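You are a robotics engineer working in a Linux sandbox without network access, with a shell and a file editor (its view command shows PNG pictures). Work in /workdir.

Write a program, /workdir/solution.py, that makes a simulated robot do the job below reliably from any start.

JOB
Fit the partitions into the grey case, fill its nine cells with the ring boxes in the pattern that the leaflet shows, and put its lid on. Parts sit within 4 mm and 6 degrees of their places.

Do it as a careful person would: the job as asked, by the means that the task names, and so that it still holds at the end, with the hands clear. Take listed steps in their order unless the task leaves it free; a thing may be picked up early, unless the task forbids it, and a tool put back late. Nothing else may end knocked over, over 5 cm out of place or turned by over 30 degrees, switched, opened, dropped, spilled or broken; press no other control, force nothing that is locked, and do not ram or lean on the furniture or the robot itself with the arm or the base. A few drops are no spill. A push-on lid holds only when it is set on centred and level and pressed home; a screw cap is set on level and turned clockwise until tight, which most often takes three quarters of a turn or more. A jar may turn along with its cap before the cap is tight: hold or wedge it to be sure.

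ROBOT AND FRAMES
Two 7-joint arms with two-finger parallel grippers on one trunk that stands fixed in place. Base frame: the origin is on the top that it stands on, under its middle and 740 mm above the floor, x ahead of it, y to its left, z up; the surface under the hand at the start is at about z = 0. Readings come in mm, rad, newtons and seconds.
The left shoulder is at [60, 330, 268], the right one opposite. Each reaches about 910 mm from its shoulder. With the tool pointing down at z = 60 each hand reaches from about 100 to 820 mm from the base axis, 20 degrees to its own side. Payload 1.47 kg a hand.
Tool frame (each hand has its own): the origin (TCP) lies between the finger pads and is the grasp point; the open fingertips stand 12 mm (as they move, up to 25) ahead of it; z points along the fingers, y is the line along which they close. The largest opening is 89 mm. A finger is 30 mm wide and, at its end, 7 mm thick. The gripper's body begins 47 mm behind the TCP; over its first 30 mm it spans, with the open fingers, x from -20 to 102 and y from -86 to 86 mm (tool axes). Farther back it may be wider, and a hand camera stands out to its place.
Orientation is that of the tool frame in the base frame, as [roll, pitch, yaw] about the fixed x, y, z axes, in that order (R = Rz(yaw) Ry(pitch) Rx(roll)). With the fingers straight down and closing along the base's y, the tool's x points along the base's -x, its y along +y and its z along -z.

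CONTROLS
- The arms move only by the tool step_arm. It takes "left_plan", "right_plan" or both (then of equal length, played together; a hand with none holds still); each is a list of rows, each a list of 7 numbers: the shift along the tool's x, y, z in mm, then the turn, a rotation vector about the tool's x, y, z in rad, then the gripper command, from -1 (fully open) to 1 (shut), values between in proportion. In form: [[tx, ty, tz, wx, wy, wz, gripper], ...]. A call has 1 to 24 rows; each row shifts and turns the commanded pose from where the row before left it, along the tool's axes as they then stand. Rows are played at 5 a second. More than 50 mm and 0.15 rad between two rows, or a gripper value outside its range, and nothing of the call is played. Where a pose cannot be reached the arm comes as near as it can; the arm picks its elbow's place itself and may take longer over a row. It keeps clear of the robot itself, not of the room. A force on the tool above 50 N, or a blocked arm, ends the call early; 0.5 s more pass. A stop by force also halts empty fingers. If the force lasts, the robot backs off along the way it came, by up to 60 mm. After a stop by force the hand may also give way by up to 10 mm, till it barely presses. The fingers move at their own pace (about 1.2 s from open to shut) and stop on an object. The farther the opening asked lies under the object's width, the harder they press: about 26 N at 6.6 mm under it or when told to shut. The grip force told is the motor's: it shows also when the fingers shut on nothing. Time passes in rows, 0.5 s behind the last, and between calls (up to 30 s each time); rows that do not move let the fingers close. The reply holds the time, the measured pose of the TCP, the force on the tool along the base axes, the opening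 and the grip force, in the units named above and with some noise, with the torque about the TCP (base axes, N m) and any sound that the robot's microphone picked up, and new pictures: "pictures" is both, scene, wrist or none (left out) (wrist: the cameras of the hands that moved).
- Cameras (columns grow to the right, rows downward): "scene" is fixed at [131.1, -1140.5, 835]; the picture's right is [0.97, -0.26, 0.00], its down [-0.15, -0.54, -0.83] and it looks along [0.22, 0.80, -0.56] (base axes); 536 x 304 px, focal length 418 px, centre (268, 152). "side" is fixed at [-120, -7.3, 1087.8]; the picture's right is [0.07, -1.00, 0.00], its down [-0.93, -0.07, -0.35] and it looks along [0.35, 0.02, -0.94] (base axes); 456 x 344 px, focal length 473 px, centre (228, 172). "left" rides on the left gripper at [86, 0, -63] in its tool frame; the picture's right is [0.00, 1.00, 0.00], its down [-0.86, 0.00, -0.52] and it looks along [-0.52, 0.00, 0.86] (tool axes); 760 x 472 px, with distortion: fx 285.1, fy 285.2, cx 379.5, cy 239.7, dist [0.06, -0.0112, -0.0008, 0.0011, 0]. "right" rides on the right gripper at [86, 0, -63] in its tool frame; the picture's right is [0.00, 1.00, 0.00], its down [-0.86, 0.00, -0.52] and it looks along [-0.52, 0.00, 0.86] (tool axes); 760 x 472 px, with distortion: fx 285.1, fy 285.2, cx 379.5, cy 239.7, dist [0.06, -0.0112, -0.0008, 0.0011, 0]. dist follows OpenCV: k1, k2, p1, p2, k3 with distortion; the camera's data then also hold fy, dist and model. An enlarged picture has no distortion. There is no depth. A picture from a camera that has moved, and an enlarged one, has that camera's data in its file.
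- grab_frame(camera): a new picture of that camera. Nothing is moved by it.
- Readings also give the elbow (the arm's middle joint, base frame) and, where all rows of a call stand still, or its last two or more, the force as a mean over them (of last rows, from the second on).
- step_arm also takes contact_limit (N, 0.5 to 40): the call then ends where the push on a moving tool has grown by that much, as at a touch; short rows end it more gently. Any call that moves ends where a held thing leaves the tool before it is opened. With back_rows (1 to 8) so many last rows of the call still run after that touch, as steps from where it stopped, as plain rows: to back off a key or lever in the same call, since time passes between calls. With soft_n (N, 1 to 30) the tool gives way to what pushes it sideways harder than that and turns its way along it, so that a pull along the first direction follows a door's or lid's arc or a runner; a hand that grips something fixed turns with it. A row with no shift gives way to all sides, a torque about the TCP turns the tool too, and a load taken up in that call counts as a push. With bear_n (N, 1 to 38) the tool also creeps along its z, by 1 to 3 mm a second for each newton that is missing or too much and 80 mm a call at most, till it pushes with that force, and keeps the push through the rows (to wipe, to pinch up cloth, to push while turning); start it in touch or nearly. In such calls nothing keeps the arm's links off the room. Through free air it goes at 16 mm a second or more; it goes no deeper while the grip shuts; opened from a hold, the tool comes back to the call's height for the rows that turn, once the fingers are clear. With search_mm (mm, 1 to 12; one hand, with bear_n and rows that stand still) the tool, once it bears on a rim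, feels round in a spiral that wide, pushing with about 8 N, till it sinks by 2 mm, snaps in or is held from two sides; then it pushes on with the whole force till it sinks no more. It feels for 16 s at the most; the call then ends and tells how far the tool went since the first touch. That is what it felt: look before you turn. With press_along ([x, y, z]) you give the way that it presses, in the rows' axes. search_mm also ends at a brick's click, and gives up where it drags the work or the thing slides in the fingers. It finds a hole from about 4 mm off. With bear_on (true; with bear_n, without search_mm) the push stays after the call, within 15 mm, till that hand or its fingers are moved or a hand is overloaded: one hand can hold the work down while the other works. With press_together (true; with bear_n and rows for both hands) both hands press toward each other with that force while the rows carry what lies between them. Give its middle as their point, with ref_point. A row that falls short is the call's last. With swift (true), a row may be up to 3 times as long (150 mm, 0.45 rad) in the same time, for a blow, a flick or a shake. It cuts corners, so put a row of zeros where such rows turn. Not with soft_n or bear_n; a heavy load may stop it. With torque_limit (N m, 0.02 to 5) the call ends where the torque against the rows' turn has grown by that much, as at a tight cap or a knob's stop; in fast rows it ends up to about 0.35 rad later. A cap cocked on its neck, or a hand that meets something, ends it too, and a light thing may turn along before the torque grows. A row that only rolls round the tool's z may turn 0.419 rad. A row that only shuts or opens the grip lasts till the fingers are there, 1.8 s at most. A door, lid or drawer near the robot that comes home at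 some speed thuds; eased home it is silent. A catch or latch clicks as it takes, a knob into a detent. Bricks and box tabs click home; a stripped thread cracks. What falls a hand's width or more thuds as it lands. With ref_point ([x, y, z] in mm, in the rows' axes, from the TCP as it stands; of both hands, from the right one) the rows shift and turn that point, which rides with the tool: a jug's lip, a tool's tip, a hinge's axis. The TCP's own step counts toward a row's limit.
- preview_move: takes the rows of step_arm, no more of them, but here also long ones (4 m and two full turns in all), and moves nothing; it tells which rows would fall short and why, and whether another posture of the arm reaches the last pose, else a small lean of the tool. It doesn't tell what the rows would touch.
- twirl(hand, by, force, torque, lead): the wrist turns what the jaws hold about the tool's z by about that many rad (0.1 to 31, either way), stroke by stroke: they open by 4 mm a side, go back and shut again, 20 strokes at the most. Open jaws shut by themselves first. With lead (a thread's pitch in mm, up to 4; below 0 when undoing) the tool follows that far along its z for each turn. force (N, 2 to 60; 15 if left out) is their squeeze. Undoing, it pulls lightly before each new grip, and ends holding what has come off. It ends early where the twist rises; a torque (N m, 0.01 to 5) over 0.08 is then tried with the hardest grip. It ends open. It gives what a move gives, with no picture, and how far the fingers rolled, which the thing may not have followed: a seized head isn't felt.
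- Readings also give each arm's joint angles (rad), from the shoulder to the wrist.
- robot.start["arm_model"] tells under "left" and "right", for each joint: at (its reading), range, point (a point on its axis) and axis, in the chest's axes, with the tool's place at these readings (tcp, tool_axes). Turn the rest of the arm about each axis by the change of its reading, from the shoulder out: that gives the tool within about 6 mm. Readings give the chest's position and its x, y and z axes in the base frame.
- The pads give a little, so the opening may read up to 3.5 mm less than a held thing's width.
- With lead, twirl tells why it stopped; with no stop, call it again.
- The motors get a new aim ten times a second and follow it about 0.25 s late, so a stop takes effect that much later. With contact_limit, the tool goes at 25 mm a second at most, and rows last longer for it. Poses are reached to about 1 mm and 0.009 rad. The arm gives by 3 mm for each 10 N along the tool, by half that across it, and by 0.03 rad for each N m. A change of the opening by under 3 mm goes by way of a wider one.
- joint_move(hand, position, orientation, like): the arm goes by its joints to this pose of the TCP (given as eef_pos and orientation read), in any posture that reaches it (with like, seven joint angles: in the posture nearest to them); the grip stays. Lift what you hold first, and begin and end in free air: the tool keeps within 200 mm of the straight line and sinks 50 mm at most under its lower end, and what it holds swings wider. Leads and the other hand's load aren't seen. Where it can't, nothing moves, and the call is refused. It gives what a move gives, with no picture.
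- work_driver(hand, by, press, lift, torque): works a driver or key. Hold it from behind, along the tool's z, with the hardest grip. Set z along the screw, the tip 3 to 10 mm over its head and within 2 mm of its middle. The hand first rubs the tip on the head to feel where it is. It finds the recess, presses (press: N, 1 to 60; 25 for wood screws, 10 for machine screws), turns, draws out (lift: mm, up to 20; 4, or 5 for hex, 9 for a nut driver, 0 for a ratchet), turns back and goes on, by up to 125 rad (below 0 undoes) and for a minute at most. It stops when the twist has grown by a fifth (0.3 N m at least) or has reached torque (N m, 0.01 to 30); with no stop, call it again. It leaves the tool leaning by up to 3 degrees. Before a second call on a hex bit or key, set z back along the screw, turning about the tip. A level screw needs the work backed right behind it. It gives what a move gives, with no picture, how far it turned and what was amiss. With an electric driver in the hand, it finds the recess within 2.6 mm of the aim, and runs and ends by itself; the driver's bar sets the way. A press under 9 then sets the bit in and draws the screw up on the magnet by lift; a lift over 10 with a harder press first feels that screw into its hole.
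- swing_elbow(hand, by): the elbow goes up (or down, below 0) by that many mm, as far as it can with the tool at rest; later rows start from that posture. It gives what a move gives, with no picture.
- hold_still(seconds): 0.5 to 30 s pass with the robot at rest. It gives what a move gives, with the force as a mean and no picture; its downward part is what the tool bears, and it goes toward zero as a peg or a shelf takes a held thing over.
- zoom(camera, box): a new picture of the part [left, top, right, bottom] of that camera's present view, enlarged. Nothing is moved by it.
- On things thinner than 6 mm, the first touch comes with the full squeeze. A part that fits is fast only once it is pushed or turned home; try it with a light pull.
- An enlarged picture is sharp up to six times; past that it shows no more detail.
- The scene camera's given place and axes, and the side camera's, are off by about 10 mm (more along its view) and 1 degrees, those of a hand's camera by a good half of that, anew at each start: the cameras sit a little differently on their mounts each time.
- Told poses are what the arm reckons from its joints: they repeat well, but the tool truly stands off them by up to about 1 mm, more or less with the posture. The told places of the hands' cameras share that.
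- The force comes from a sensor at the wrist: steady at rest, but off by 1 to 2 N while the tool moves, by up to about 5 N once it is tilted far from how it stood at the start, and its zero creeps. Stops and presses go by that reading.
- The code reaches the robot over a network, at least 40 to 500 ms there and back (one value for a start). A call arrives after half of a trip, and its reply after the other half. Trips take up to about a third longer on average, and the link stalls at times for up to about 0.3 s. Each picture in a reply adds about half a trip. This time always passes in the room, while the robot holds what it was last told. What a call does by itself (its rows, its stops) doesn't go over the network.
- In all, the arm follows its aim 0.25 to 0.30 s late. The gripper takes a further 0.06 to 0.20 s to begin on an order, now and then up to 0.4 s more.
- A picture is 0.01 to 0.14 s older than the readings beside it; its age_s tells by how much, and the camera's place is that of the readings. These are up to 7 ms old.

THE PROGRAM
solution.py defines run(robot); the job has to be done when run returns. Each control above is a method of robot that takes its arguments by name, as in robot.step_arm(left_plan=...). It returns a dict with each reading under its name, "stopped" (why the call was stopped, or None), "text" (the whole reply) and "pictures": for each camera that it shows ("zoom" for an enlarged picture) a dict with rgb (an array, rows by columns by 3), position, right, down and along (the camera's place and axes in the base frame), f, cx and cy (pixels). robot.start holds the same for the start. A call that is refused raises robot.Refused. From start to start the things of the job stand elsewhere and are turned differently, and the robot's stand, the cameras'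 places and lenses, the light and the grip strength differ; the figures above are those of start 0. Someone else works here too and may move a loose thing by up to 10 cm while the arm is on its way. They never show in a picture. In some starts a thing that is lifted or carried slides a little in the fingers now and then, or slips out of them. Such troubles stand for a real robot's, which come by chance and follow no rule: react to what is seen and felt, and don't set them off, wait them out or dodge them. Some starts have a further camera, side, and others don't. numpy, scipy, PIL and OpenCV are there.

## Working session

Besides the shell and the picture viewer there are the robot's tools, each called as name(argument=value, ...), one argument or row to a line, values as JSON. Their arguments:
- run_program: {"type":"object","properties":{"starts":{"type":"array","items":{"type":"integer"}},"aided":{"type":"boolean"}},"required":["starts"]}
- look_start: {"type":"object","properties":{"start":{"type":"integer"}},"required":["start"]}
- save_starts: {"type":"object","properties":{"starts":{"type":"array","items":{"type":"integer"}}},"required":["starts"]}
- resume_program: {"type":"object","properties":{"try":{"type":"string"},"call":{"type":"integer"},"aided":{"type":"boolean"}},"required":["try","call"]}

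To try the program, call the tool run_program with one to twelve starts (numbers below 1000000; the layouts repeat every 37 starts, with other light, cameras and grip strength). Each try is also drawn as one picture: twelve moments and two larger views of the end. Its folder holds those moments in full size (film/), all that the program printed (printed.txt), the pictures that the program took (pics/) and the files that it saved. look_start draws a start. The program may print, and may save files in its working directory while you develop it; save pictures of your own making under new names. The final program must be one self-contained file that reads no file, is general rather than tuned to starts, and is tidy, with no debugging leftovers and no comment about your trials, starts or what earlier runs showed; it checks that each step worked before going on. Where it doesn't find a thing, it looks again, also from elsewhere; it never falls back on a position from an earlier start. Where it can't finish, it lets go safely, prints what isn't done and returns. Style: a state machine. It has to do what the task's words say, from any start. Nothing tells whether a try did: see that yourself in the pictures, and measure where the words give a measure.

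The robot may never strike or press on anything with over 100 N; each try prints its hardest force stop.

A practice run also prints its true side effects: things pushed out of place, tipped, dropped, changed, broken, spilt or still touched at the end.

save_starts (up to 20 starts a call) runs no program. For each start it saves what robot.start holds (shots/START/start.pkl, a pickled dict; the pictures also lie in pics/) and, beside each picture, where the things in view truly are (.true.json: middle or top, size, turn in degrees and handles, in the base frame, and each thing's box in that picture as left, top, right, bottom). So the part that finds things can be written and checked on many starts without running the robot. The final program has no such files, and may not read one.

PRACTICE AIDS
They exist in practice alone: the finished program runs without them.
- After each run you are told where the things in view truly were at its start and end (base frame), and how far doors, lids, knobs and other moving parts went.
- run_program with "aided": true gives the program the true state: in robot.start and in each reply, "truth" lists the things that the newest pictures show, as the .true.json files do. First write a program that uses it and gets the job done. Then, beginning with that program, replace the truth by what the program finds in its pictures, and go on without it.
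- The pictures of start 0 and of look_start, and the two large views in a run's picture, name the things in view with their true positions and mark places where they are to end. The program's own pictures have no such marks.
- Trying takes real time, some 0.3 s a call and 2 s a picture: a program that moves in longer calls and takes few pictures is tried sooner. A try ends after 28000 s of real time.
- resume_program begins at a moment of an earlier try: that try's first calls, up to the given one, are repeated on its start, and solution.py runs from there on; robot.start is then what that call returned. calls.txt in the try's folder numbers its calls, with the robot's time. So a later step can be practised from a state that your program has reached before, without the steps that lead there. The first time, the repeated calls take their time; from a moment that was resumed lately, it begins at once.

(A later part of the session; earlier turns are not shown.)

```bash
cd /workdir && sed -n 1,125p src/i_see.py && sed -n 95,292p src/m_job.py
```

```text
# ---------------------------------------------------------------- finding things

ON_TABLE = np.array([15.0, 15.0, 0, 0, 0, 0.15])
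# The leaflet's figure of the packed case from above, measured up the page and to the left from the middle of its foot.
FIGURE_MIDDLE, FIGURE_HALF, FIGURE_PITCH = (48.0, -102.0, 0.0), np.array([34.0, 41.5]), (21.0, 26.0)


def paper(rgb):
    return share(rgb, "grey", "cream") * np.clip((rgb[..., 1] - 70) / 30, 0, 1)


def signed(cue):
    return lambda rgb: 2 * cue(rgb) - 1


def bare_table(rgb):
    return (np.abs(tint_of(rgb) - np.mean(TINTS["table"], 0)).max(-1) < 0.075) * (rgb[..., 1] > 25) * 1.0


def sheet_under(views, step, reach=520):
    eyes = np.array([view.eye for view in views]) * (1, 1, 0)
    return Sheet((eyes.max(0) + eyes.min(0)) / 2, (eyes.max(0) - eyes.min(0))[:2] / 2 + reach, step)


def table_reach(view):
    """How far ahead and to the left bare table top is seen: there is no wall before that.

    Only wide areas count, since the leaflet has small green prints."""
    small = cv2.resize(view.rgb, None, fx=0.5, fy=0.5, interpolation=cv2.INTER_AREA)
    bare = cv2.morphologyEx(bare_table(cv2.blur(small, (3, 3))).astype(np.uint8), cv2.MORPH_OPEN, np.ones((7, 7)))
    _, labels, sizes, _ = cv2.connectedComponentsWithStats(bare)
    bare *= sizes[labels, cv2.CC_STAT_AREA] > 2500
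    points = view.on_level(np.argwhere(bare)[:, ::-1] * 2 + 0.5, 0) if bare.any() else np.zeros((0, 3))
    points = points[np.linalg.norm(points - view.eye, axis=1) < 2.6 * view.eye[2]]
    return np.sort(points[:, :2], 0)[-20] if len(points) > 100 else np.full(2, -math.inf)


def case_edges(eye):
    """The outer edge of the rim, but not where the wall under it shows as a sliver that would blur it."""
    edges = ring(rectangle(*CASE_HALF, CASE_RIM), mix(0, 0, 1), spacing=7)
    return [edge for edge in edges if not 0.012 < (eye - edge.points[0]) @ edge.out / (eye[2] - CASE_RIM) < 0.12 + eye[2] / 1500]


def fit_case(view, start, loose, blocks=()):
    """First by the border of its grey, which nothing inside the case can mimic, then by the rim's edge."""
    border = ring(rectangle(*CASE_HALF, CASE_RIM), of("grey", "cream"), spacing=10)
    rough = Fit([view], lambda eye: border, start, loose, (26, 12, 6), blocks)
    return Fit([view], case_edges, rough.pose, loose, (6, 3, 2), blocks)


def find_case(views, least=70):
    """The empty case, with at least so many points of its rim in view: a pale floor in a wooden holder on the table."""
    sheet = sheet_under(views, 4.0)
    pale, = sheet.layers(views, CASE_RIM / 2, signed(paper))
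    wood, bare = sheet.layers(views, HOLDER_TOP, lambda rgb: share(rgb, "wood"), signed(bare_table))
    patches = [(pale, 1.0, [(0, 0, *(CASE_HALF - 10))]), (wood, 1.0, frame_patch(*CASE_HALF, 12)),
               (bare, 0.5, frame_patch(*(HOLDER_HALF + 4), 12))]
    for _, place in sheet.match(patches, np.radians(np.arange(-84, 91, 6)), 0.7, 150)[:3]:
        view = min(views, key=lambda view: np.linalg.norm(view.pixels(place[:3, 3]) - view.centre + (0, 60)))
        for leeway in (1.0, 0.2):
            fit = fit_case(view, place, ON_TABLE + leeway * np.array([0, 0, 8, 0.01, 0.01, 0]))
            if fit.quality(least) > 0.7:
                fit.start = flat_pose(*place_on_level(view, fit.pose, 0), wrap(yaw_of(fit.pose), math.pi))
                return fit
    return None


def place_on_level(view, place, z):
    """The point at height z on the line from the camera through the pose."""
    return view.eye + (place[:3, 3] - view.eye) * (z - view.eye[2]) / (place[2, 3] - view.eye[2])


def find_leaflet(view, far_wall):
    """The foot of the leaflet's stand, as (score, pose): bare table in front and at both sides, paper behind."""
    sheet = sheet_under([view], 4.0)
    pale, bare = sheet.layers([view], 0, signed(paper), signed(bare_table))
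    half = LEAFLET_HALF_WIDTH
    patches = [(pale, 1.0, [(12, 0, 10, half)]), (pale, -0.5, [(-7, 0, 5, half)]), (bare, 0.3, [(-12, 0, 10, half)]),
               (pale, 0.3, [(8, side * (half - 12), 6, 10) for side in (1, -1)]),
               (pale, -0.3, [(6, side * (half + 16), 6, 10) for side in (1, -1)])]
    found = sheet.match(patches, np.radians(np.arange(-24, 25, 2)), 1.2, 300)
    return next((foot for foot in found if foot[1][0, 3] < far_wall - 80), (0.0, None))


def read_pattern(view, leaflet):
    """The colours of the cells in the leaflet's figure; None unless all of them are in plain view."""
    sheet, page = Sheet(FIGURE_MIDDLE, 80, 1.5), leaflet @ pose(matrix=rot((0, LEAFLET_LEAN - math.pi / 2, 0)))
    level = np.log(view.sample(apply(page, sheet.points))[0][..., 1] + 3)
    patches = [(level, 1.0, frame_patch(*(FIGURE_HALF + 2), 4)), (level, -1.0, frame_patch(*(FIGURE_HALF - 3), 3))]
    beside_ribbon = [(x, y) for x in (-4, 0, 4) for y in (-7, -5, 5, 7)]
    spots = np.array([[(*(np.multiply(cell, FIGURE_PITCH) + spot), 0) for spot in beside_ribbon] for cell in CELLS])
    for _, figure in sheet.match(patches, [0], 0.45, 60):
        colours, clear = view.sample(apply(page @ figure, spots))
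        unlike = np.linalg.norm(tint_of(colours.mean(1))[:, None] - list(INKS.values()), axis=2)
        if clear.all() and unlike.min(1).max() < 0.15:
            return tuple(BOX_COLOURS[ink] for ink in unlike.argmin(1))
    return None
        best = math.inf, None, None
        for (rank, height), (arm, other) in itertools.product(enumerate(heights), itertools.permutations(self.arms)):
            extra = 1.5 * rank + 2 * (arm is not self.arm)
            if arm in (arms or self.calibrated) and best[0] > extra + 1:
                cost, joints = viewpoint(arm, other, self.table, point, height, ALL_ROUND)
                best = min(best, (cost + extra, arm, joints), key=lambda option: option[0])
        if best[1] is None:
            return None
        self.use(best[1])
        self.travel(*best[1:])
        return self.look()

    @property
    def calibrated(self):
        return [arm for arm in self.arms if arm.calibrated]

    def note_room(self, views):
        """Finds the walls and the leaflet; views of a calibrated camera count for more."""
        self.room_views += views
        doubt = [0 if view.arm.calibrated else 1 for view in self.room_views]
        self.table.reach = np.max([table_reach(view) - 20 * less for view, less in zip(self.room_views, doubt)], 0)
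        feet = [(*find_leaflet(view, self.table.reach[0]), less) for view, less in zip(self.room_views, doubt)]
        self.table.leaflet = max(feet, key=lambda foot: foot[0] * (1 - 0.15 * foot[2]))[1]
        for arm in self.arms:
            arm.choose_parking(self.table.walls())

    def note_parts(self, view, kinds=tuple(HALF)):
        self.survey.note(view)
        self.table.reach = np.maximum(self.table.reach, table_reach(view))
        found = parts_in(view, self.table, view.eye, min(520, 1.5 * view.eye[2]), kinds)
        self.table.note(found)
        return found

    def note_case(self, view, blocks=()):
        """Measures the case anew; its holder leaves it little play. Once boxes hide the rim, a view counts half."""
        arm, tall = view.arm, [block for part in self.table.parts if part.kind == "box" for block in part.blocks]
        fit = Fit([view], case_edges, arm.case, IN_HOLDER, (6, 3, 2), tall + list(blocks))
        if fit.quality(25) > 0.6:
            arm.case = toward(arm.case, levelled(fit.pose @ pose(UP * CASE_RIM), 0), 1 if self.seat.kind in NOTCH else 0.5)
        self.table.set_case(arm.case)

    def measure(self, view, part):
        """The pose of a part that should stand where it was last seen, or None."""
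        if part.kind == "box" and tilt_of(part.pose) > 0.15:
            place = fit_held_box(view, part.colour, part.pose, (2, 2, 2, 0.03, 0.03, 0.03))
            if place is not None:
                place[:3, 3] = place_on_level(view, place, max(part.pose[2, 3], np.abs(place[2, :3]) @ part.half))
        elif part.kind == "box":
            found = [box for box in find_boxes(view, Sheet(part.pose[:3, 3] * (1, 1, 0), 35, 1.5), part.pose[2, 3])
                     if box.colour == part.colour and apart(box.pose, part.pose)[0] < 25]
            if not found:
                return None
            place = resting(view, found[0].pose, part.half, part.half[2] + CASE_FLOOR * self.table.in_case(part.pose[:3, 3]))
        elif part.kind == "lid":
            place = fit_lid(view, part.pose, (5, 5, 5, 0.03, 0.03, 0.03))
            place = None if place is None else resting(view, place, part.half, part.half[2])
        else:
            place = fit_partition(view, part.kind, part.pose, (4, 3, 0, 0, 0, 0.02))
        return None if place is None else turned_like(place, part.pose)

    def measure_held(self, view):
        """The pose of the part in the hand: it can have slid along the pads and turned between them.

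        Unless a box has plainly slid, the measure taken before it was grasped counts for more than this close view."""
        part, expected = self.transfer.part, view.tool @ self.held
        closing = np.abs(view.tool[:3, 1] @ expected[:3, :3]) > 0.7
        loose = np.r_[np.where(closing, 1.0, 4.0), np.where(closing, 0.06, 0.012)]
        if part.kind == "box":
            place = fit_held_box(view, part.colour, expected, loose)
            steady = place is not None and np.allclose(apart(place, expected), 0, atol=(4.5, 0.04))
            return toward(expected, place, 0.25) if steady else place
        if part.kind == "lid":
            return fit_lid(view, expected, loose)
        return fit_partition(view, part.kind, expected, (4, 1, 0, 0, 0, 0.015))

    def plan(self, parts, goal):
        """The best transfer of one of the parts, or None."""
        best = None
        for part in parts:
            best = direct_transfer(self.arms, self.table, part, goal, self.shunned, best.cost if best else math.inf) or best
        for part in parts:
            if best is None and part.kind in NOTCH and tilt_of(part.pose) > 0.4:
                best = handed_transfer(self.arms, self.table, part, goal, self.shunned)
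                if best is None or self.seat.tries % 4 == 3:
                    best = drag_transfer(self.arms, self.table, part, len(self.shunned)) or best
            if best is None and part.kind == "box" and self.table.astray(part):
                spots = self.survey.free_spots(goal[:3, 3])[self.seat.tries % 3:]
                for box in [part] + self.table.packed_round(part):
                    best = best or aside_transfer(self.arms, self.table, box, spots, self.shunned)
        return best

    @property
    def gripping(self):
        return abs(self.arm.width - self.transfer.grasp.width + 0.5) < min(4.0, 0.6 * self.transfer.grasp.width)

    def check_grip(self):
        if not self.gripping:
            raise Trouble(f"the {self.transfer.part} is not between the fingers")

    def lose(self, part):
        self.survey.suspect(part.pose[:3, 3])
        self.table.forget(part)
        for seat in self.table.seats:
            seat.searches *= not seat.takes(part)

    def take_hold(self):
        self.held = self.transfer.grasp.squared(inverse(self.arm.pose) @ self.transfer.part.pose)
        self.arm.load = moved_balls(self.held, block_balls(self.transfer.part.half))

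    def goal(self):
        """Where the part in the hand is to go, by the newest measure of the case."""
        return turned_like(self.table.case @ self.seat.local, self.transfer.goal)

    def tool_for(self, place):
        return place @ inverse(self.held)

    def lower(self, *places, limit):
        """Takes the held part through the poses and on till it is felt to stand; tells how high above the last it is."""
        self.arm.glide(*map(self.tool_for, places), self.tool_for(raised(places[-1], -12)), step=4, contact_limit=limit)
        self.check_grip()
        return (self.arm.pose @ self.held)[2, 3] - places[-1][2, 3]

    def let_go(self):
        arm, transfer = self.arm, self.transfer
        if self.held is not None:
            transfer.part.pose = arm.pose @ self.held
        self.held, arm.load = None, arm.load[:0]
        arm.grip(transfer.grasp.release)
        arm.glide(raised(arm.aim, 60), step=15)

    def in_place(self, seat, place):
        off = inverse(self.table.case @ seat.local) @ turned_like(place, self.table.case @ seat.local)
        slack = 1 + 0.08 * min(seat.tries, 4)
        aside, height, tilt = {"box": (2.4, 3.0, 0.07), "lid": (2.7, 3.0, 0.03)}.get(seat.kind, (2.7, 5.5, 0.065))
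        return (np.linalg.norm(off[:2, 3]) < aside * slack and abs(off[2, 3]) < height * slack
                and abs(yaw_of(off)) < 0.075 * slack and tilt_of(off) < tilt * slack)

    # ------------------------------------------------------------ states: getting to know the table

    def find_case(self):
        views = [View(self.robot.start["pictures"][arm.name], arm) for arm in self.arms]
        self.note_room(views)
        fit = find_case(views, least=45)
        for x, y in ((330, 0), (330, 300), (330, -250), (330, 520), (520, 150), (150, 150)):
            if fit is None:
                view = self.look_from_above(np.array([x, y, 0.0]), (360, 420), self.arms)
                if view is not None:
                    self.note_room([view])
                    fit = find_case([view])
        if fit is None:
            print("The case was not found.")
            return self.finish
        self.table.set_case(fit.start)
        self.survey = Survey(self.table)
        return self.calibrate

    def calibrate(self):
        """Each camera looks at the case from several sides to learn how it truly sits on its hand."""
        for arm in [arm for arm in self.arms if not arm.calibrated]:
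            views = self.look_round(arm, self.table.case[:3, 3] + UP * CASE_RIM, 235)
            fits = [fit for fit in (find_case([view]) for view in views) if fit is not None]
            if len(fits) >= 3 - (self.troubles > 2):
                joint = calibrate(fits)
                arm.calibrated = joint.quality(150) > 0.7
                if arm.calibrated:
                    arm.case = joint.pose
                    self.table.set_case(joint.pose)
                    self.note_room(views[:2])
                    self.leaflet_views += views
                    for view in views:
                        self.note_parts(view)
                else:
                    arm.mount_error = np.zeros(6)
        if not self.calibrated:
            raise Trouble("no camera got enough views of the case")
        return self.read_leaflet

    def read_leaflet(self):
        """The leaflet stands behind the case. Its pattern counts as read when most views agree on it, two at least."""
        leaflet = self.table.leaflet
        patterns = [] if leaflet is None else list(filter(None, (read_pattern(view, leaflet) for view in self.leaflet_views)))
        pattern = max(patterns, key=patterns.count, default=None)
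        if patterns.count(pattern) >= max(2, 0.7 * len(patterns)):
            self.table.seats = seats_in_order(pattern)
            return self.choose
        if self.troubles > 8:
            print("The leaflet could not be read.")
            return self.finish
        arm = self.calibrated[self.troubles % len(self.calibrated)]
        views = self.look_round(arm, apply(self.table.case, (60, 0, 0)), 200 + 20 * self.troubles)
        self.note_room(views)
        self.leaflet_views += views
        raise Trouble("more views of the leaflet were needed")

    def search(self):
        self.seat.searches += 1
        view = self.look_from_above(self.survey.next_spot(self.seat))
        if view is None:
```

View /workdir/runs/065_start950505/pics/000_scene.png

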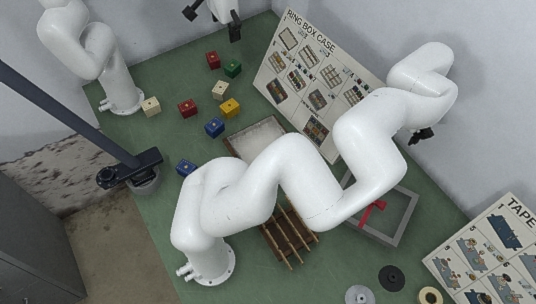

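View /workdir/runs/065_start950505/pics/036_left.png

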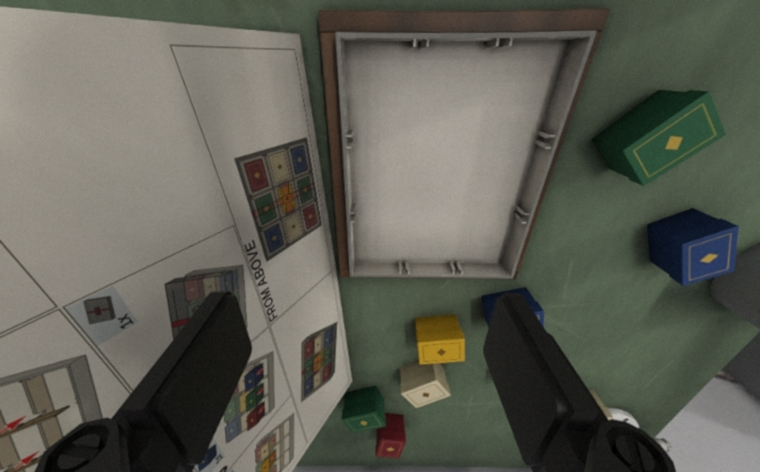

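```bash
cd /workdir && cat dev.py tail.py mkdev.sh && sed -n 1,110p src/g_view.py
```

```text
import os; os.environ['OMP_NUM_THREADS']='1'; os.environ['OPENBLAS_NUM_THREADS']='1'
from tools import *
import time,sys
src('abcdefghijklmnop',g=globals())
np.set_printoptions(precision=2,suppress=True,linewidth=200)
RUNS=['009_start0','010_start2','010_start6','010_start7','010_start15','010_start16','010_start20']
_s=load(0)[0]
MOUNT=inverse(pose(_s['left_eef_pos'],Rotation.from_euler('xyz',_s['left_orientation']).as_matrix()))@camera_pose(_s['pictures']['left'])
class FakeArm:
    def __init__(s,name): s.name=name; s.gains=None; s.mount_error=np.zeros(6); s.mount=MOUNT
def views(run,cal=True):
    arms={h:FakeArm(h) for h in ('left','right')}; L=runlog(run)
    if cal and os.path.exists(f'/workdir/runs/{run}/cal.pkl'):
        for h,m in pickle.load(open(f'/workdir/runs/{run}/cal.pkl','rb')).items(): arms[h].mount_error=m
    for r in L:
        a=arms[r['arm']]
        def mk(r=r,a=a):
            a.pose=r['tool']; a.width=r['width']; return View(dict(r['cam'],rgb=pic(r['file'])['rgb']),a)
        r['view']=mk
        if a.gains is None: mk()
    return L
def start_views(i):
    s,T=load(i); out=[]
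    for h in ('left','right'):
        a=FakeArm(h); a.pose=pose(s[h+'_eef_pos'],Rotation.from_euler('xyz',s[h+'_orientation']).as_matrix()); a.width=88.8
        out.append(View(s['pictures'][h],a))
    return out,T
def true_part(x):
    n=x['name']; c=x['centre']; a=math.radians(x['yaw'])
    if 'partition' in n: return Part(n.split()[0],flat_pose(*c,a))
    if 'ring box' in n: return Part('box',flat_pose(*c,a),n.split()[0])
    if 'window lid' in n: return Part('lid',flat_pose(c[0],c[1],c[2]-10,a))
def true_case(T):
    for x in T:
        if x['name']=='trade case': return flat_pose(*x['centre'][:2],0,math.radians(x['yaw']+90))
def u8(x): return np.clip(x,0,255).astype(np.uint8)
def tile(ims,cols,name,sc=1):
    ims=[cv2.resize(u8(i),None,fx=sc,fy=sc,interpolation=cv2.INTER_AREA if sc<1 else cv2.INTER_CUBIC) for i in ims]
    while len(ims)%cols: ims.append(ims[0]*0)
    save(name,np.vstack([np.hstack(ims[i:i+cols]) for i in range(0,len(ims),cols)]))
def draw(fit,view=None,sc=2):
    view=view or fit.views[0]
    im=cv2.resize(u8(view.rgb*1.2),None,fx=sc,fy=sc,interpolation=cv2.INTER_CUBIC)
    for v,e,pts,px,n in fit.found:
        if v is not view or not len(pts): continue
        m=view.pixels(apply(fit.pose,pts))
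        for a,b in zip(m,px):
            P=lambda p:tuple(int(round(((x+.5)*sc-.5)*4)) for x in p)
            cv2.circle(im,P(a),5,(255,0,255),-1,cv2.LINE_AA,2)
            if np.isfinite(b[0]): cv2.circle(im,P(b),5,(0,255,255),-1,cv2.LINE_AA,2)
    return im

def views2(run):
    d='/workdir/runs/'+run
    L=pickle.load(open(d+'/log2.pkl','rb'))
    F=[f[:-5] for f in sorted(glob.glob(d+'/pics/*.json'),key=lambda f:int(os.path.basename(f).split('_')[0])) if 'true' not in f and not os.path.basename(f).startswith('000')]
    F=F[len(F)-len(L):]
    last={r['arm']:r['mount_error'] for r in L if r}
    for r,f in zip(L,F):
        if r is None: continue
        def mk(r=r,f=f,cal=True):
            a=FakeArm(r['arm']); a.mount=r['mount']; a.gains=r['gains']; a.width=r['width']; a.mount_error=last[r['arm']].copy()*cal
            t=r['told']
            return View(dict(rgb=pic(f)['rgb'],position=t[:3,3],right=t[:3,0],down=t[:3,1],along=t[:3,2],f=r['focal'][0],fy=r['focal'][1],cx=r['centre'][0],cy=r['centre'][1],dist=r['dist']),a)
        r['view']=mk; r['file']=f
    return L

PATTERN=("blue","green","red","cream","yellow","cream","red","green","blue")


# ================================================================ DEV TAIL
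import pickle, time, traceback
np.set_printoptions(precision=1, suppress=True, linewidth=200)
LOG = []
STOP_AFTER = 99


class Spy:
    def __init__(self, robot):
        self.robot, self.start, self.Refused = robot, robot.start, robot.Refused
        self.truth, self.t, self.calls, self.pics = robot.start.get("truth"), 0.0, 0, 0
        self.job = self.seen = None
        if "left" not in (robot.start.get("pictures") or {}) or "right" not in robot.start["pictures"]:
            self.start = dict(robot.start, pictures={h: robot.grab_frame(camera=h)["pictures"][h] for h in ("left", "right")})
            LOG.extend([None, None])

    def __getattr__(self, name):
        def call(**kw):
            try:
                r = getattr(self.robot, name)(**kw)
            except self.Refused as e:
                self.calls += 1
                print(f"    #{self.calls} REFUSED {name} {kw.get('hand')} {np.array(kw.get('position', []))} {str(e)[:300]}")
                raise
            self.calls += 1
            self.t = r.get("t", self.t)
            if r.get("truth") and name == "grab_frame":
                self.truth = r["truth"]
                if self.job and self.job.now == "inspect":
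                    self.seen = self.truth
            if name in ("joint_move", "step_arm") and self.job and self.job.table.case is not None:
                h = kw.get("hand") or ("left" if "left_plan" in kw else "right")
                arm = next(a for a in self.job.arms if a.name == h)
                q = np.array(r[h + "_joint angles"])
                links, tool = all_balls(arm.chain, q, hull_balls(arm.width))
                wall = block_gap(np.concatenate([links[:, 6:], tool], 1), self.job.table.walls())[0]
                stand = block_gap(links[:, 6:], self.job.table.leaflet_blocks())[0]
                dev = np.linalg.norm((links - arm_balls(arm.chain, kw["like"])[0])[0, :, :3], axis=1).max() if name == "joint_move" else 0
                if wall < 26 or stand < 18 or dev > 20:
                    print(f"    #{self.calls} CLOSE {name} {h} wall {wall:.0f} leaflet {stand:.0f} deviation {dev:.0f} q {np.array2string(q, precision=2)}",
                          f"from {np.array2string(arm.joints, precision=2)} like {np.array2string(np.array(kw.get('like', [])), precision=2)} reach {self.job.table.reach}")
            if "leant" in r.get("text", "") or "sound" in r.get("text", "").lower() or "thud" in r.get("text", ""):
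                print(f"    #{self.calls} NOTE", [l for l in r["text"].split(chr(10)) if "leant" in l or "sound" in l.lower() or "thud" in l])
            if name == "preview_move" and "no clear" in r["text"]:
                print(f"    #{self.calls} NOTE preview", r["text"][:200])
            if name == "step_arm" and "out of reach" in r.get("text", ""):
                print(f"    #{self.calls} NOTE", [l for l in r["text"].split(chr(10)) if "out of reach" in l])
            if r.get("stopped"):
                h = kw.get("hand") or ("left" if "left_plan" in kw else "right")
                print(f"    #{self.calls} stopped {name}: {r['stopped']} pos {np.array(r[h + '_eef_pos'])} F {np.array(r[h + '_contact_force'])} w {r[h + '_grip_width']}")
            return r
        return call


def true_of(spy, part, place):
    name = {"box": f"{part.colour} ring box", "lid": "window lid"}.get(part.kind, f"{part.kind} partition")
    c = [x for x in spy.truth or [] if x["name"].startswith(name)]
    if not c or place is None:
        return "no truth" if place is not None else "NONE"
    x = min(c, key=lambda x: np.linalg.norm(np.array(x["centre"]) - place[:3, 3]))
    d = place[:3, 3] - np.array(x["centre"]) + UP * 10 * (part.kind == "lid")
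    return f"err {d} yaw {math.degrees(wrap(yaw_of(place) - math.radians(x['yaw']), math.pi)):.1f}"


def show(p):
    return "None" if p is None else f"{p[:3, 3]} yaw {math.degrees(yaw_of(p)):.1f} tilt {math.degrees(tilt_of(p)):.1f}"


class DevJob(Job):
    def look(self, arm=None):
        view = super().look(arm)
        arm = view.arm
        self.robot.pics += 1
        LOG.append(dict(arm=arm.name, tool=view.tool, width=view.width, mount=arm.mount, mount_error=arm.mount_error.copy(),
                        known=[(p.kind, p.colour, p.pose) for p in self.table.parts], leaflet=self.table.leaflet, fence=self.table.fence,
                        seat=self.seat and (self.seat.kind, self.seat.colour), gains=arm.gains, truth=self.robot.truth, state=self.now, call=self.robot.calls, held=self.held, case=self.table.case,
                        part=self.transfer and (self.transfer.part.kind, self.transfer.part.colour, self.transfer.part.pose), told=view.told,
                        focal=view.focal, centre=view.centre, dist=view.dist))
        print(f"    pic {len(LOG) - 1} call {self.robot.calls} tool {view.tool[:3, 3]}")
        return view

    def measure(self, view, part, *a):
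        place = super().measure(view, part, *a)
        print(f"    measure {part}: {show(place)} {true_of(self.robot, part, place)}")
        return place

    def measure_held(self, view):
        place = super().measure_held(view)
        moved = None if place is None else (inverse(view.tool @ self.held) @ place)
        print(f"    held: {show(place)} {true_of(self.robot, self.transfer.part, place)} vs expected {show(moved)}")
        return place

    def note_case(self, view, *a):
        before = self.table.case
        old = view.arm.case
        super().note_case(view, *a)
        ok = view.arm.case is not old
        c = [x for x in self.robot.truth or [] if x["name"] == "trade case"]
        print(f"    case ok {ok} moved {self.table.case[:2, 3] - before[:2, 3]} {math.degrees(yaw_of(self.table.case) - yaw_of(before)):.2f}",
              f"err {self.table.case[:2, 3] - c[0]['centre'][:2]} {math.degrees(wrap(yaw_of(self.table.case) - math.radians(c[0]['yaw'] + 90), math.pi)):.2f}" if c else "")
        return ok

    def note_parts(self, view, *a):
        seen = super().note_parts(view, *a)
        bad = [f"{p} {p.pose[:3, 3]} {true_of(self.robot, p, p.pose)}" for p in seen]
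        print(f"    saw {len(seen)}, known {len(self.table.parts)}" + ("\n      " + "\n      ".join(bad) if self.now in ("calibrate", "search") and bad else ""))
        return seen

    def lower(self, *a, **k):
        gap = super().lower(*a, **k)
        print(f"    lowered: gap {gap:.1f} F {self.arm.reading('contact_force')} T {self.arm.reading('wrist_torque') * 100}")
        return gap

    def in_place(self, seat, place):
        ok = super().in_place(seat, place)
        print(f"    in_place {ok}: {show(inverse(self.table.case @ seat.local) @ turned_like(place, self.table.case @ seat.local))}")
        return ok


def logged(name):
    plain = getattr(Job, name)

    @functools.wraps(plain)
    def state(self):
        self.now, t0 = name, time.process_time()
        print(f"[{self.robot.t:.0f}s #{self.robot.calls}] {name}")
        if name == "choose" and sum(seat.part is not None for seat in self.table.seats) >= STOP_AFTER:
            return None
        try:
            return plain(self)
        except Exception as e:
            if not isinstance(e, (Trouble, self.robot.Refused)):
                print("CRASH", traceback.format_exc())
            raise
        finally:
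            if name == "choose" and self.transfer:
                t = self.transfer
                print(f"    -> {self.seat}: {t.arm.name} cost {t.cost:.1f} from {show(t.part.pose)} grasp {t.grasp.local[:3, 3]} w {t.grasp.width} open {t.grasp.opening} tilt {180 - math.degrees(tilt_of(t.grasp.local)):.0f}")
            if name == "choose" and self.transfer and self.transfer.onward:
                t = self.transfer.onward
                print(f"       onward {t.arm.name} meeting {show(self.transfer.goal)} grasp {t.grasp.local[:3, 3]} tilt {180 - math.degrees(tilt_of(t.grasp.local)):.0f}")
            if name == "choose" and self.transfer and self.transfer.aside:
                t = self.transfer
                print(f"       aside {show(t.goal)} tool tilt at pick {180 - math.degrees(tilt_of(t.part.pose @ t.grasp.local)):.0f} at drop {180 - math.degrees(tilt_of(t.goal @ t.grasp.local)):.0f}")
            if name == "examine":
                print("    sighting", show(self.sighting[1]))
            if name == "examine":
                p = self.table.parts[-1]
                print(f"    last part {p} {show(p.pose)} {true_of(self.robot, p, p.pose)}", [(x["centre"], x["tilt"]) for x in self.robot.truth or [] if x["name"].startswith(str(p))])
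            if name in ("find_case", "calibrate"):
                print(f"    case {show(self.table.case)} leaflet {show(self.table.leaflet)} reach {self.table.reach}", [(a.name, a.calibrated, a.mount_error * (1, 1, 1, 57, 57, 57)) for a in self.arms])
            if time.process_time() - t0 > 3:
                print(f"    cpu {time.process_time() - t0:.1f}")
    return state


for _name in ("find_case calibrate search choose inspect approach reach grasp carry line_up set_partition set_box set_lid "
              "try_again release verify recover finish examine pinch_up hand_over set_aside clear_lid reconsider read_leaflet drag").split():
    setattr(DevJob, _name, logged(_name))


def run(robot):
    import contextlib, io, re
    spy, buf = Spy(robot), io.StringIO()
    with contextlib.redirect_stdout(buf):
        try:
            spy.job = DevJob(spy)
            spy.job.run()
        except Exception:
            print(traceback.format_exc())
        worst = ""
        if spy.seen:
            case = spy.job.table.case
            parts = [x for x in spy.seen if "partition" in x["name"]]
            if len(parts) == 4:
                mid = np.mean([x["centre"][:2] for x in parts], 0)
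                offs = [min((np.linalg.norm(np.array(x["centre"][:2]) - mid - s.local[:2, 3]) for x in spy.seen if f"{s.colour} ring box" in x["name"]), default=99) for s in spy.job.table.seats if s.kind == "box"]
                worst = f"box offs {np.array(offs)}"
        print(f"END t {spy.t:.0f} calls {spy.calls} pics {spy.pics} cpu {time.process_time():.0f} {worst}")
    open("log.txt", "w").write(buf.getvalue())
    print("\n".join(l[:150] for l in buf.getvalue().split("\n") if re.match("[a-zA-Z]", l))[-700:])
    pickle.dump(LOG, open("log2.pkl", "wb"))
#!/bin/bash
cd /workdir; cat src/[a-m]_*.py tail.py > solution.py; python -m pyflakes solution.py 2>/dev/null; python -c "import ast;ast.parse(open('solution.py').read())"


# ---------------------------------------------------------------- pictures

# The tints of each material, from its sheen to its shade.
TINTS = {"table": [(-0.14, -0.15), (-0.19, -0.18)], "grey": [(0.0, 0.0), (0.02, -0.02)],
         "cream": [(0.05, -0.12), (0.05, -0.18)], "card": [(0.12, -0.24), (0.15, -0.33), (0.17, -0.42)],
         "wood": [(0.16, -0.08), (0.22, -0.14), (0.36, -0.22)], "red": [(0.5, 0.08), (0.9, 0.12)],
         "green": [(-0.4, -0.23), (-0.7, -0.33)], "blue": [(-0.14, 0.28), (-0.35, 0.5)],
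         "yellow": [(0.21, -0.8), (0.23, -1.2)]}
# The tints in which the leaflet prints the boxes.
INKS = {"blue": (-0.11, 0.24), "cream": (0.07, -0.18), "green": (-0.25, -0.2), "red": (0.49, 0.02), "yellow": (0.33, -0.62)}
BOX_COLOURS = tuple(INKS)


def tint_of(rgb):
    """Red and blue against green, as logarithms: the same in light and in shade."""
    level = np.log(rgb + 3.0)
    return level[..., ::2] - level[..., 1:2]


def share(rgb, *materials):
    """From 0 to 1: how surely each colour is that of one of the materials."""
    tint = tint_of(rgb)
    red, blue = tint[..., 0], tint[..., 1]
    own, rest = (np.sqrt(functools.reduce(np.minimum, [
        (red - r) ** 2 + (blue - b) ** 2 for name, tints in TINTS.items() if (name in materials) == chosen
        for r, b in tints])) for chosen in (True, False))
    return np.clip(0.5 + (rest - own) / (rest + own + 1e-6), 0, 1)


def white_balance(rgb):
    """Gains that give the green table top its usual tint."""
    small = cv2.resize(rgb, None, fx=0.25, fy=0.25, interpolation=cv2.INTER_AREA).reshape(-1, 3)
    tint = tint_of(small.astype(float))
    green = (np.abs(tint.mean(1) + 0.25) < 0.16) & (tint[:, 0] < -0.02) & (small[:, 1] > 40)
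    red, blue = np.exp(np.array(TINTS["table"][0]) - np.median(tint[green], 0)) if green.mean() > 0.02 else (1, 1)
    return np.array([red, 1, blue], np.float32)


class View:
    """A picture of a hand camera, with where it was taken from."""

    def __init__(self, picture, arm):
        if arm.gains is None:
            arm.gains = white_balance(picture["rgb"])
        self.arm, self.width = arm, arm.width
        self.rgb = cv2.GaussianBlur(picture["rgb"].astype(np.float32) * arm.gains, (0, 0), 0.7)
        self.rgb *= 100 / max(10.0, np.median(self.rgb[::4, ::4, 1]))
        self.told = camera_pose(picture)
        self.tool = self.told @ inverse(arm.mount)
        self.focal = np.array([picture["f"], picture.get("fy", picture["f"])])
        self.centre = np.array([picture["cx"], picture["cy"]])
        self.dist = np.array(picture.get("dist", np.zeros(5)), float)

    @property
    def camera(self):
        return self.told @ nudge(self.arm.mount_error)

    @property
    def eye(self):
        return self.camera[:3, 3]

    def pixels(self, points, camera=None):
        """Where the points show; far outside the picture for those that are behind or beside the camera."""
        local = apply(inverse(self.camera if camera is None else camera), points)
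        depth = np.maximum(local[..., 2], 1e-3)
        x, y = local[..., 0] / depth, local[..., 1] / depth
        square = np.minimum(x * x + y * y, 3.0)
        k1, k2, p1, p2, k3 = self.dist
        gain = 1 + square * (k1 + square * (k2 + square * k3))
        x, y = np.clip(x, -3, 3), np.clip(y, -3, 3)
        return np.stack([x * gain + 2 * p1 * x * y + p2 * (square + 2 * x * x),
                         y * gain + 2 * p2 * x * y + p1 * (square + 2 * y * y)], -1) * self.focal + self.centre

    def rays(self, pixels):
        matrix = np.array([[self.focal[0], 0, self.centre[0]], [0, self.focal[1], self.centre[1]], [0, 0, 1]])
        flat = cv2.undistortPoints(np.asarray(pixels, float).reshape(-1, 1, 2), matrix, self.dist)[:, 0]
        return np.column_stack([flat, np.ones(len(flat))]) @ self.camera[:3, :3].T

    def on_level(self, pixels, z):
        """Where the pixels' rays meet the level z; nan for those that do not go down."""
        rays = self.rays(pixels)
        return self.eye + rays * ((z - self.eye[2]) / np.where(rays[:, 2] < -0.05, rays[:, 2], np.nan))[:, None]

    def clear(self):
        """1 where the picture shows something other than the hand's own fingers."""
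        balls = moved_balls(self.tool, hull_balls(self.width)[:8] + (0, 0, 0, 8))
        near = np.zeros(self.rgb.shape[:2], np.uint8)
        for ball, pixel in zip(balls, self.pixels(balls[:, :3])):
            radius = self.focal[0] * 1.5 * ball[3] / np.linalg.norm(ball[:3] - self.eye)
            cv2.circle(near, tuple(int(value) for value in pixel), int(radius), 1, -1)
        smooth = cv2.blur(self.rgb, (3, 3))
        brightest = smooth.max(2)
        dark = (brightest < 52) & (brightest - smooth.min(2) < 5 + 0.1 * brightest)
        fingers = cv2.morphologyEx(near & dark, cv2.MORPH_CLOSE, np.ones((3, 3)))
        return 1 - cv2.dilate(cv2.morphologyEx(fingers, cv2.MORPH_OPEN, np.ones((5, 5))), np.ones((5, 5))).astype(np.float32)

    def at(self, pixels):
        """The colours at an array of pixels, and which of them are in clear view."""
        grid = pixels.reshape(-1, pixels.shape[-2], 2).astype(np.float32)
        colours = cv2.remap(self.rgb, grid, None, cv2.INTER_LINEAR).reshape(pixels.shape[:-1] + (3,))
        return colours, cv2.remap(self.clear, grid, None, cv2.INTER_LINEAR).reshape(pixels.shape[:-1]) > 0.99

    def sample(self, points):
        return self.at(self.pixels(points))

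    def steepness(self, points):
        """The sine of the angle at which the camera looks down on the points."""
```

```bash
cd /workdir && ./mkdev.sh
```

```text
(no output)
```

run_program(
  starts=[950505],
  aided=true,
)

```text
start 950505: the program ran to its end; ended at 650 s after 284 calls; force stops 0; side effects: none; picture: runs/066_start950505/film.png
truly, at the start (base frame, mm): long partition middle [229.0, -365.0, 17.0], turned -90.0 degrees; short partition middle [297.0, -365.0, 17.0], turned -90.0 degrees; long partition middle [263.0, -365.0, 17.0], turned -90.0 degrees; short partition middle [330.0, -357.0, 17.0], turned -90.0 degrees; red ring box middle [224.0, 170.0, 20.0], turned 179.0 degrees; green ring box middle [440.0, 251.0, 20.0], turned -159.0 degrees; blue ring box middle [265.0, 52.0, 20.0], turned -164.0 degrees; cream ring box middle [356.0, 181.0, 20.0], turned -145.0 degrees; yellow ring box middle [345.0, 95.0, 20.0], turned 8.0 degrees; cream ring box middle [121.0, 243.0, 20.0], turned -179.0 degrees; blue ring box middle [122.0, -44.0, 20.0], turned -61.0 degrees; green ring box middle [206.0, -146.0, 20.0], turned -134.0 degrees; red ring box middle [399.0, 326.0, 20.0], turned 81.0 degrees; window lid middle [530.0, -424.0, 24.0], turned -63.0 degrees; case leaflet middle [588.0, -36.0, 133.0], turned -84.0 degrees; trade case middle [365.0, -110.0, 13.0], turned -90.0 degrees
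truly, at the end (base frame, mm): long partition middle [337.0, -109.0, 14.0], turned -90.0 degrees; short partition middle [365.0, -144.0, 14.0], turned 0.0 degrees; long partition middle [393.0, -109.0, 14.0], turned -90.0 degrees; short partition middle [365.0, -75.0, 14.0], turned 0.0 degrees; red ring box middle [422.0, -177.0, 23.0], turned 90.0 degrees; green ring box middle [423.0, -109.0, 23.0], turned 90.0 degrees; blue ring box middle [423.0, -41.0, 23.0], turned 90.0 degrees; cream ring box middle [366.0, -41.0, 23.0], turned -90.0 degrees; yellow ring box middle [366.0, -109.0, 23.0], turned -90.0 degrees; cream ring box middle [367.0, -177.0, 23.0], turned -90.0 degrees; blue ring box middle [309.0, -177.0, 23.0], turned -90.0 degrees; green ring box middle [310.0, -111.0, 23.0], turned -90.0 degrees; red ring box middle [311.0, -42.0, 23.0], turned 90.0 degrees; window lid middle [367.0, -109.0, 41.0], turned 90.0 degrees
The case is packed and its lid is on.
END t 650 calls 284 pics 69 cpu 42 box offs [2.1 2.1 1.1 1.1 1.1 1.1 2.5 1.8 0.5]
```

```bash
cd /workdir && grep -v "^      " runs/066_start950505/log.txt | head -50; cat tools.py | head -50; cat runs/065_start950505/pics/006_right.json; sed -n 110,175p src/g_view.py; sed -n 60,94p src/m_job.py
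```

```text
[0s #0] find_case
    case [ 358.3 -114.     0. ] yaw -0.7 tilt 0.0 leaflet [486.3 -59.8   0. ] yaw 6.0 tilt 0.0 reach [723.6 456.4] [('right', False, array([0., 0., 0., 0., 0., 0.])), ('left', False, array([0., 0., 0., 0., 0., 0.]))]
[0s #0] calibrate
    #2 CLOSE joint_move right wall 15 leaflet 113 deviation 5 q [-0.66  0.66  0.97  1.36 -0.54  1.39 -2.84] from [-0.66  0.69  0.91  1.48 -0.56  1.24 -2.81] like [-0.64  0.65  0.94  1.36 -0.52  1.38 -2.85] reach [723.6 456.4]
    pic 0 call 5 tool [ 312.2 -187.5  260.6]
    pic 1 call 7 tool [340.2 -30.2 260.6]
    pic 2 call 9 tool [ 358.8 -124.3  235.1]
    pic 3 call 11 tool [ 359.4 -104.2  235.6]
    saw 6, known 6
    saw 6, known 10
    saw 3, known 12
    saw 3, known 12
    pic 4 call 14 tool [ 348.  -194.6  260.5]
    pic 5 call 16 tool [347.6 -25.8 260.3]
    pic 6 call 18 tool [ 365.8 -119.9  234.8]
    pic 7 call 20 tool [ 366.3 -100.5  235.7]
    saw 6, known 12
    saw 6, known 12
    saw 3, known 12
    saw 3, known 12
    case [ 365.7 -110.5    0. ] yaw -0.0 tilt 0.0 leaflet [492.5 -48.2   0. ] yaw 6.0 tilt 0.0 reach [743.2 482.1] [('left', True, array([ 3.6,  5.8,  2.4,  0.2,  0.4, -0.5])), ('right', True, array([-5.8,  0.5, 16.4, -0. ,  0.6, -0. ]))]
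    cpu 17.9
[56s #20] read_leaflet
[56s #20] choose
    -> long partition at (28, 0) in the case: left cost 2.5 from [ 263.7 -365.4   17. ] yaw -90.1 tilt 0.0 grasp [-20.    0.   21.7] w 3 open 14.0 tilt 0
[56s #20] approach
    pic 8 call 24 tool [ 264.3 -345.   113.4]
    measure long partition: [ 263.6 -365.4   17. ] yaw -89.9 tilt 0.0 err [ 0.6 -0.4  0. ] yaw 0.1
    saw 0, known 12
[71s #24] reach
[76s #25] grasp
[82s #27] carry
[84s #28] line_up
    pic 9 call 30 tool [393.9 -90.4  67.7]
    held: [ 393.6 -110.5   45.9] yaw -90.0 tilt 0.2 err [-0.4 -0.5 -0.1] yaw 0.0 vs expected [ 0.1 -0.4  0. ] yaw -0.1 tilt 0.0
    case ok True moved [-0.4 -0.5] -0.01 err [ 0.3 -1. ] -0.06
[86s #30] set_partition
    #32 stopped step_arm: stopped in row 12 (left hand): the force on the tool changed by as much as was asked; the commanded pose now lies on the row's line, as far along as the tool got pos [393.3 -87.6  59.7] F [ 0.3 -1.3 -0.4] w 2.8
    #33 stopped step_arm: stopped in row 10 (left hand): the force on the tool changed by as much as was asked; the commanded pose now lies on the row's line, as far along as the tool got pos [393.7 -89.9  35.8] F [ 0.1 -0.4  0.8] w 2.8
    lowered: gap 0.1 F [ 0.1 -0.4  0.8] T [ 6.  3. -5.]
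[96s #33] release
[99s #35] verify
    pic 10 call 37 tool [335.4 -90.   95.3]
    case ok True moved [0.6 0.5] 0.04 err [-0.1 -0.5] -0.02
    in_place True: [ 0.5 -0.7 -0.1] yaw -0.2 tilt 0.8
[102s #37] choose
    -> long partition at (-28, 0) in the case: left cost 3.3 from [ 230.1 -365.3   17. ] yaw -90.0 tilt 0.0 grasp [-20.    0.   21.7] w 3 open 14.0 tilt 0
[102s #37] approach
    pic 11 call 41 tool [ 230.5 -345.2  114.1]
    measure long partition: [ 229.2 -365.3   17. ] yaw -89.9 tilt 0.0 err [ 0.2 -0.3  0. ] yaw 0.1
import pickle, json, glob, numpy as np, cv2
def load(i):
    s=pickle.load(open(f'/workdir/shots/{i}/start.pkl','rb'))
    th={}
    T=[]
    for f in glob.glob(f'/workdir/shots/{i}/pics/*.true.json'):
        for t in json.load(open(f))['things']:
            k=(t['name'],tuple(t['centre']))
            if k not in th:
                th[k]=t; T.append(t)
    return s,T
def save(name,rgb):
    cv2.imwrite('/workdir/tmp/'+name, cv2.cvtColor(np.ascontiguousarray(rgb),cv2.COLOR_RGB2BGR))
def proj(cam,P):
    P=np.asarray(P,float); d=P-np.asarray(cam['position'])
    z=d@np.asarray(cam['along']); z=np.where(z<1,np.nan,z)
    x=d@np.asarray(cam['right'])/z; y=d@np.asarray(cam['down'])/z
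    if 'dist' in cam:
        k1,k2,p1,p2,k3=cam['dist']; r2=x*x+y*y; r2=np.where(r2>3.2,np.nan,r2); k=1+k1*r2+k2*r2**2+k3*r2**3
        x,y=x*k+2*p1*x*y+p2*(r2+2*x*x), y*k+p1*(r2+2*y*y)+2*p2*x*y
    return np.stack([cam['f']*x+cam['cx'],cam.get('fy',cam['f'])*y+cam['cy']],-1)
def warp(cam,O,U,V,w,h):
    u,v=np.meshgrid(np.arange(w),np.arange(h))
    P=np.asarray(O)+u[...,None]*np.asarray(U)+v[...,None]*np.asarray(V)
    q=np.nan_to_num(proj(cam,P),nan=-10).astype(np.float32)
    return cv2.remap(cam['rgb'],q[...,0],q[...,1],cv2.INTER_CUBIC)
def pic(path):
    c=json.load(open(path+'.json')); c['rgb']=cv2.cvtColor(cv2.imread(path+'.png'),cv2.COLOR_BGR2RGB)
    for k in ('position','right','down','along'): c[k]=np.array(c[k])
    return c
def runlog(run):
    import os
    d='/workdir/runs/'+run
    L=pickle.load(open(d+'/log.pkl','rb'))
    F=[(f[:-5],json.load(open(f))) for f in sorted(glob.glob(d+'/pics/*.json')) if 'true' not in f and not os.path.basename(f).startswith('000')]
    F=[f for f in F if 'zoom' not in f[0]]
    assert len(F)==len(L),(len(F),len(L))
    for r,(f,j) in zip(L,F): r['file']=f
    return L
def src(*names,g=None):
    for f in sorted(glob.glob('/workdir/src/*.py')):
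        if f.split('/')[-1][0] in names[0]: exec(compile(open(f).read(),f,'exec'),g)
def sub(f,a,b,n=1):
    s=open('/workdir/src/'+f).read(); assert s.count(a)>=1,(f,a); assert n==0 or s.count(a)==n,(f,a,s.count(a)); open('/workdir/src/'+f,'w').write(s.replace(a,b))
{"position": [231.4, -157.5, 323.0], "right": [0.3429, 0.9394, 0.0013], "down": [0.8038, -0.2941, 0.517], "along": [0.4861, -0.1762, -0.8559], "f": 285.1, "cx": 379.5, "cy": 239.7, "fy": 285.2, "dist": [0.06, -0.0112, -0.0008, 0.0011, 0], "model": "radial", "age_s": 0.019}        """The sine of the angle at which the camera looks down on the points."""
        return (self.eye[2] - points[..., 2]) / np.linalg.norm(points - self.eye, axis=-1)


class Sheet:
    """A grid on a level plane: rows run along x, columns along y."""

    def __init__(self, centre, half, step):
        self.step = step
        offsets = [np.arange(-h, h + 0.01, step) for h in np.broadcast_to(half, 2)]
        self.points = np.stack([*np.meshgrid(*offsets, indexing="ij"), np.zeros([len(o) for o in offsets])], -1) + centre

    def peaks(self, score, least, spacing):
        """Row and column of the local maxima, the highest first."""
        size = int(spacing / self.step) | 1
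        found = np.argwhere((score >= cv2.dilate(score, np.ones((size, size)))) & (score > least))
        return [tuple(cell) for cell in found[np.argsort(-score[tuple(found.T)])]]

    def layers(self, views, z, *cues):
        """What each cue says of the plane at height z, from the view that sees each cell most steeply; 0 where unseen."""
        points = self.points + UP * z
        colours, steepest = np.zeros(points.shape, np.float32), np.full(points.shape[:2], 0.4)
        for view in views:
            seen, clear = view.sample(points)
            steep = view.steepness(points) * clear
            colours[steep > steepest] = seen[steep > steepest]
            steepest = np.maximum(steep, steepest)
        return [(cue(colours) * (steepest > 0.4)).astype(np.float32) for cue in cues]

    def match(self, patches, yaws, least, spacing):
        """Places where a pattern fits, as (score, pose), the best first.

        A patch is a layer, a weight and rectangles (x, y, half x, half y) over which the layer's mean is taken."""
        reach = max(math.hypot(abs(x) + half_x, abs(y) + half_y) for _, _, parts in patches for x, y, half_x, half_y in parts)
        offsets = Sheet((0, 0, 0), self.step * math.ceil(reach / self.step), self.step).points
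        scores = []
        for yaw in yaws:
            local, total = offsets @ rot((0, 0, yaw)), 0
            for layer, weight, parts in patches:
                kernel = sum(np.clip(0.5 + (half_x - np.abs(local[..., 0] - x)) / self.step, 0, 1)
                             * np.clip(0.5 + (half_y - np.abs(local[..., 1] - y)) / self.step, 0, 1)
                             for x, y, half_x, half_y in parts)
                total = total + cv2.filter2D(layer, -1, weight * kernel / kernel.sum(), borderType=cv2.BORDER_CONSTANT)
            scores.append(total)
        best, turn = np.max(scores, 0), np.argmax(scores, 0)
        return [(best[cell], flat_pose(*self.points[cell], yaws[turn[cell]])) for cell in self.peaks(best, least, spacing)]
        carried = self.transfer.part if len(arm.load) else None
        for retry in range(4):
            space = space_for(arm, self.arms[self.arm is arm], self.table, without=carried)
            way = space.route(arm.joints, joints, retry) or []
            try:
                for leg in [leg for a, b in zip([arm.joints] + way, way) for leg in arm.legs(a, b)]:
                    if not arm.joint_move(leg):
                        raise Trouble(arm.readings["stopped"])
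                    if np.abs(arm.joints - leg).max() > 0.5:
                        break
            except self.robot.Refused:
                continue
            if apart(arm.pose, arm.chain.tool(joints))[0] < 10:
                return
        raise NoWay(f"no way was found for the {arm.name} arm")

    def look(self, arm=None):
        arm = arm or self.arm
        return View(self.robot.grab_frame(camera=arm.name)["pictures"][arm.name], arm)

    def look_round(self, arm, point, height):
        """Views of the point from up to four sides."""
        views = []
        for yaw, aside, higher in ((0, -85, 25), (0, 85, 25), (math.pi / 2, 0, 0), (-math.pi / 2, 0, 0)):
            yaws = yaw + np.array([0, -0.35, 0.35])
            _, joints = viewpoint(arm, self.arms[self.arm is arm], self.table, point, height + higher, yaws, aside)
            if joints is not None:
                self.use(arm)
                with contextlib.suppress(NoWay):
                    self.travel(arm, joints)
                    views.append(self.look())
        return views

    def look_from_above(self, point, heights=(240, 170, 320), arms=None):
        """A view of the point by the arm that gets there more easily; None if neither does."""
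```

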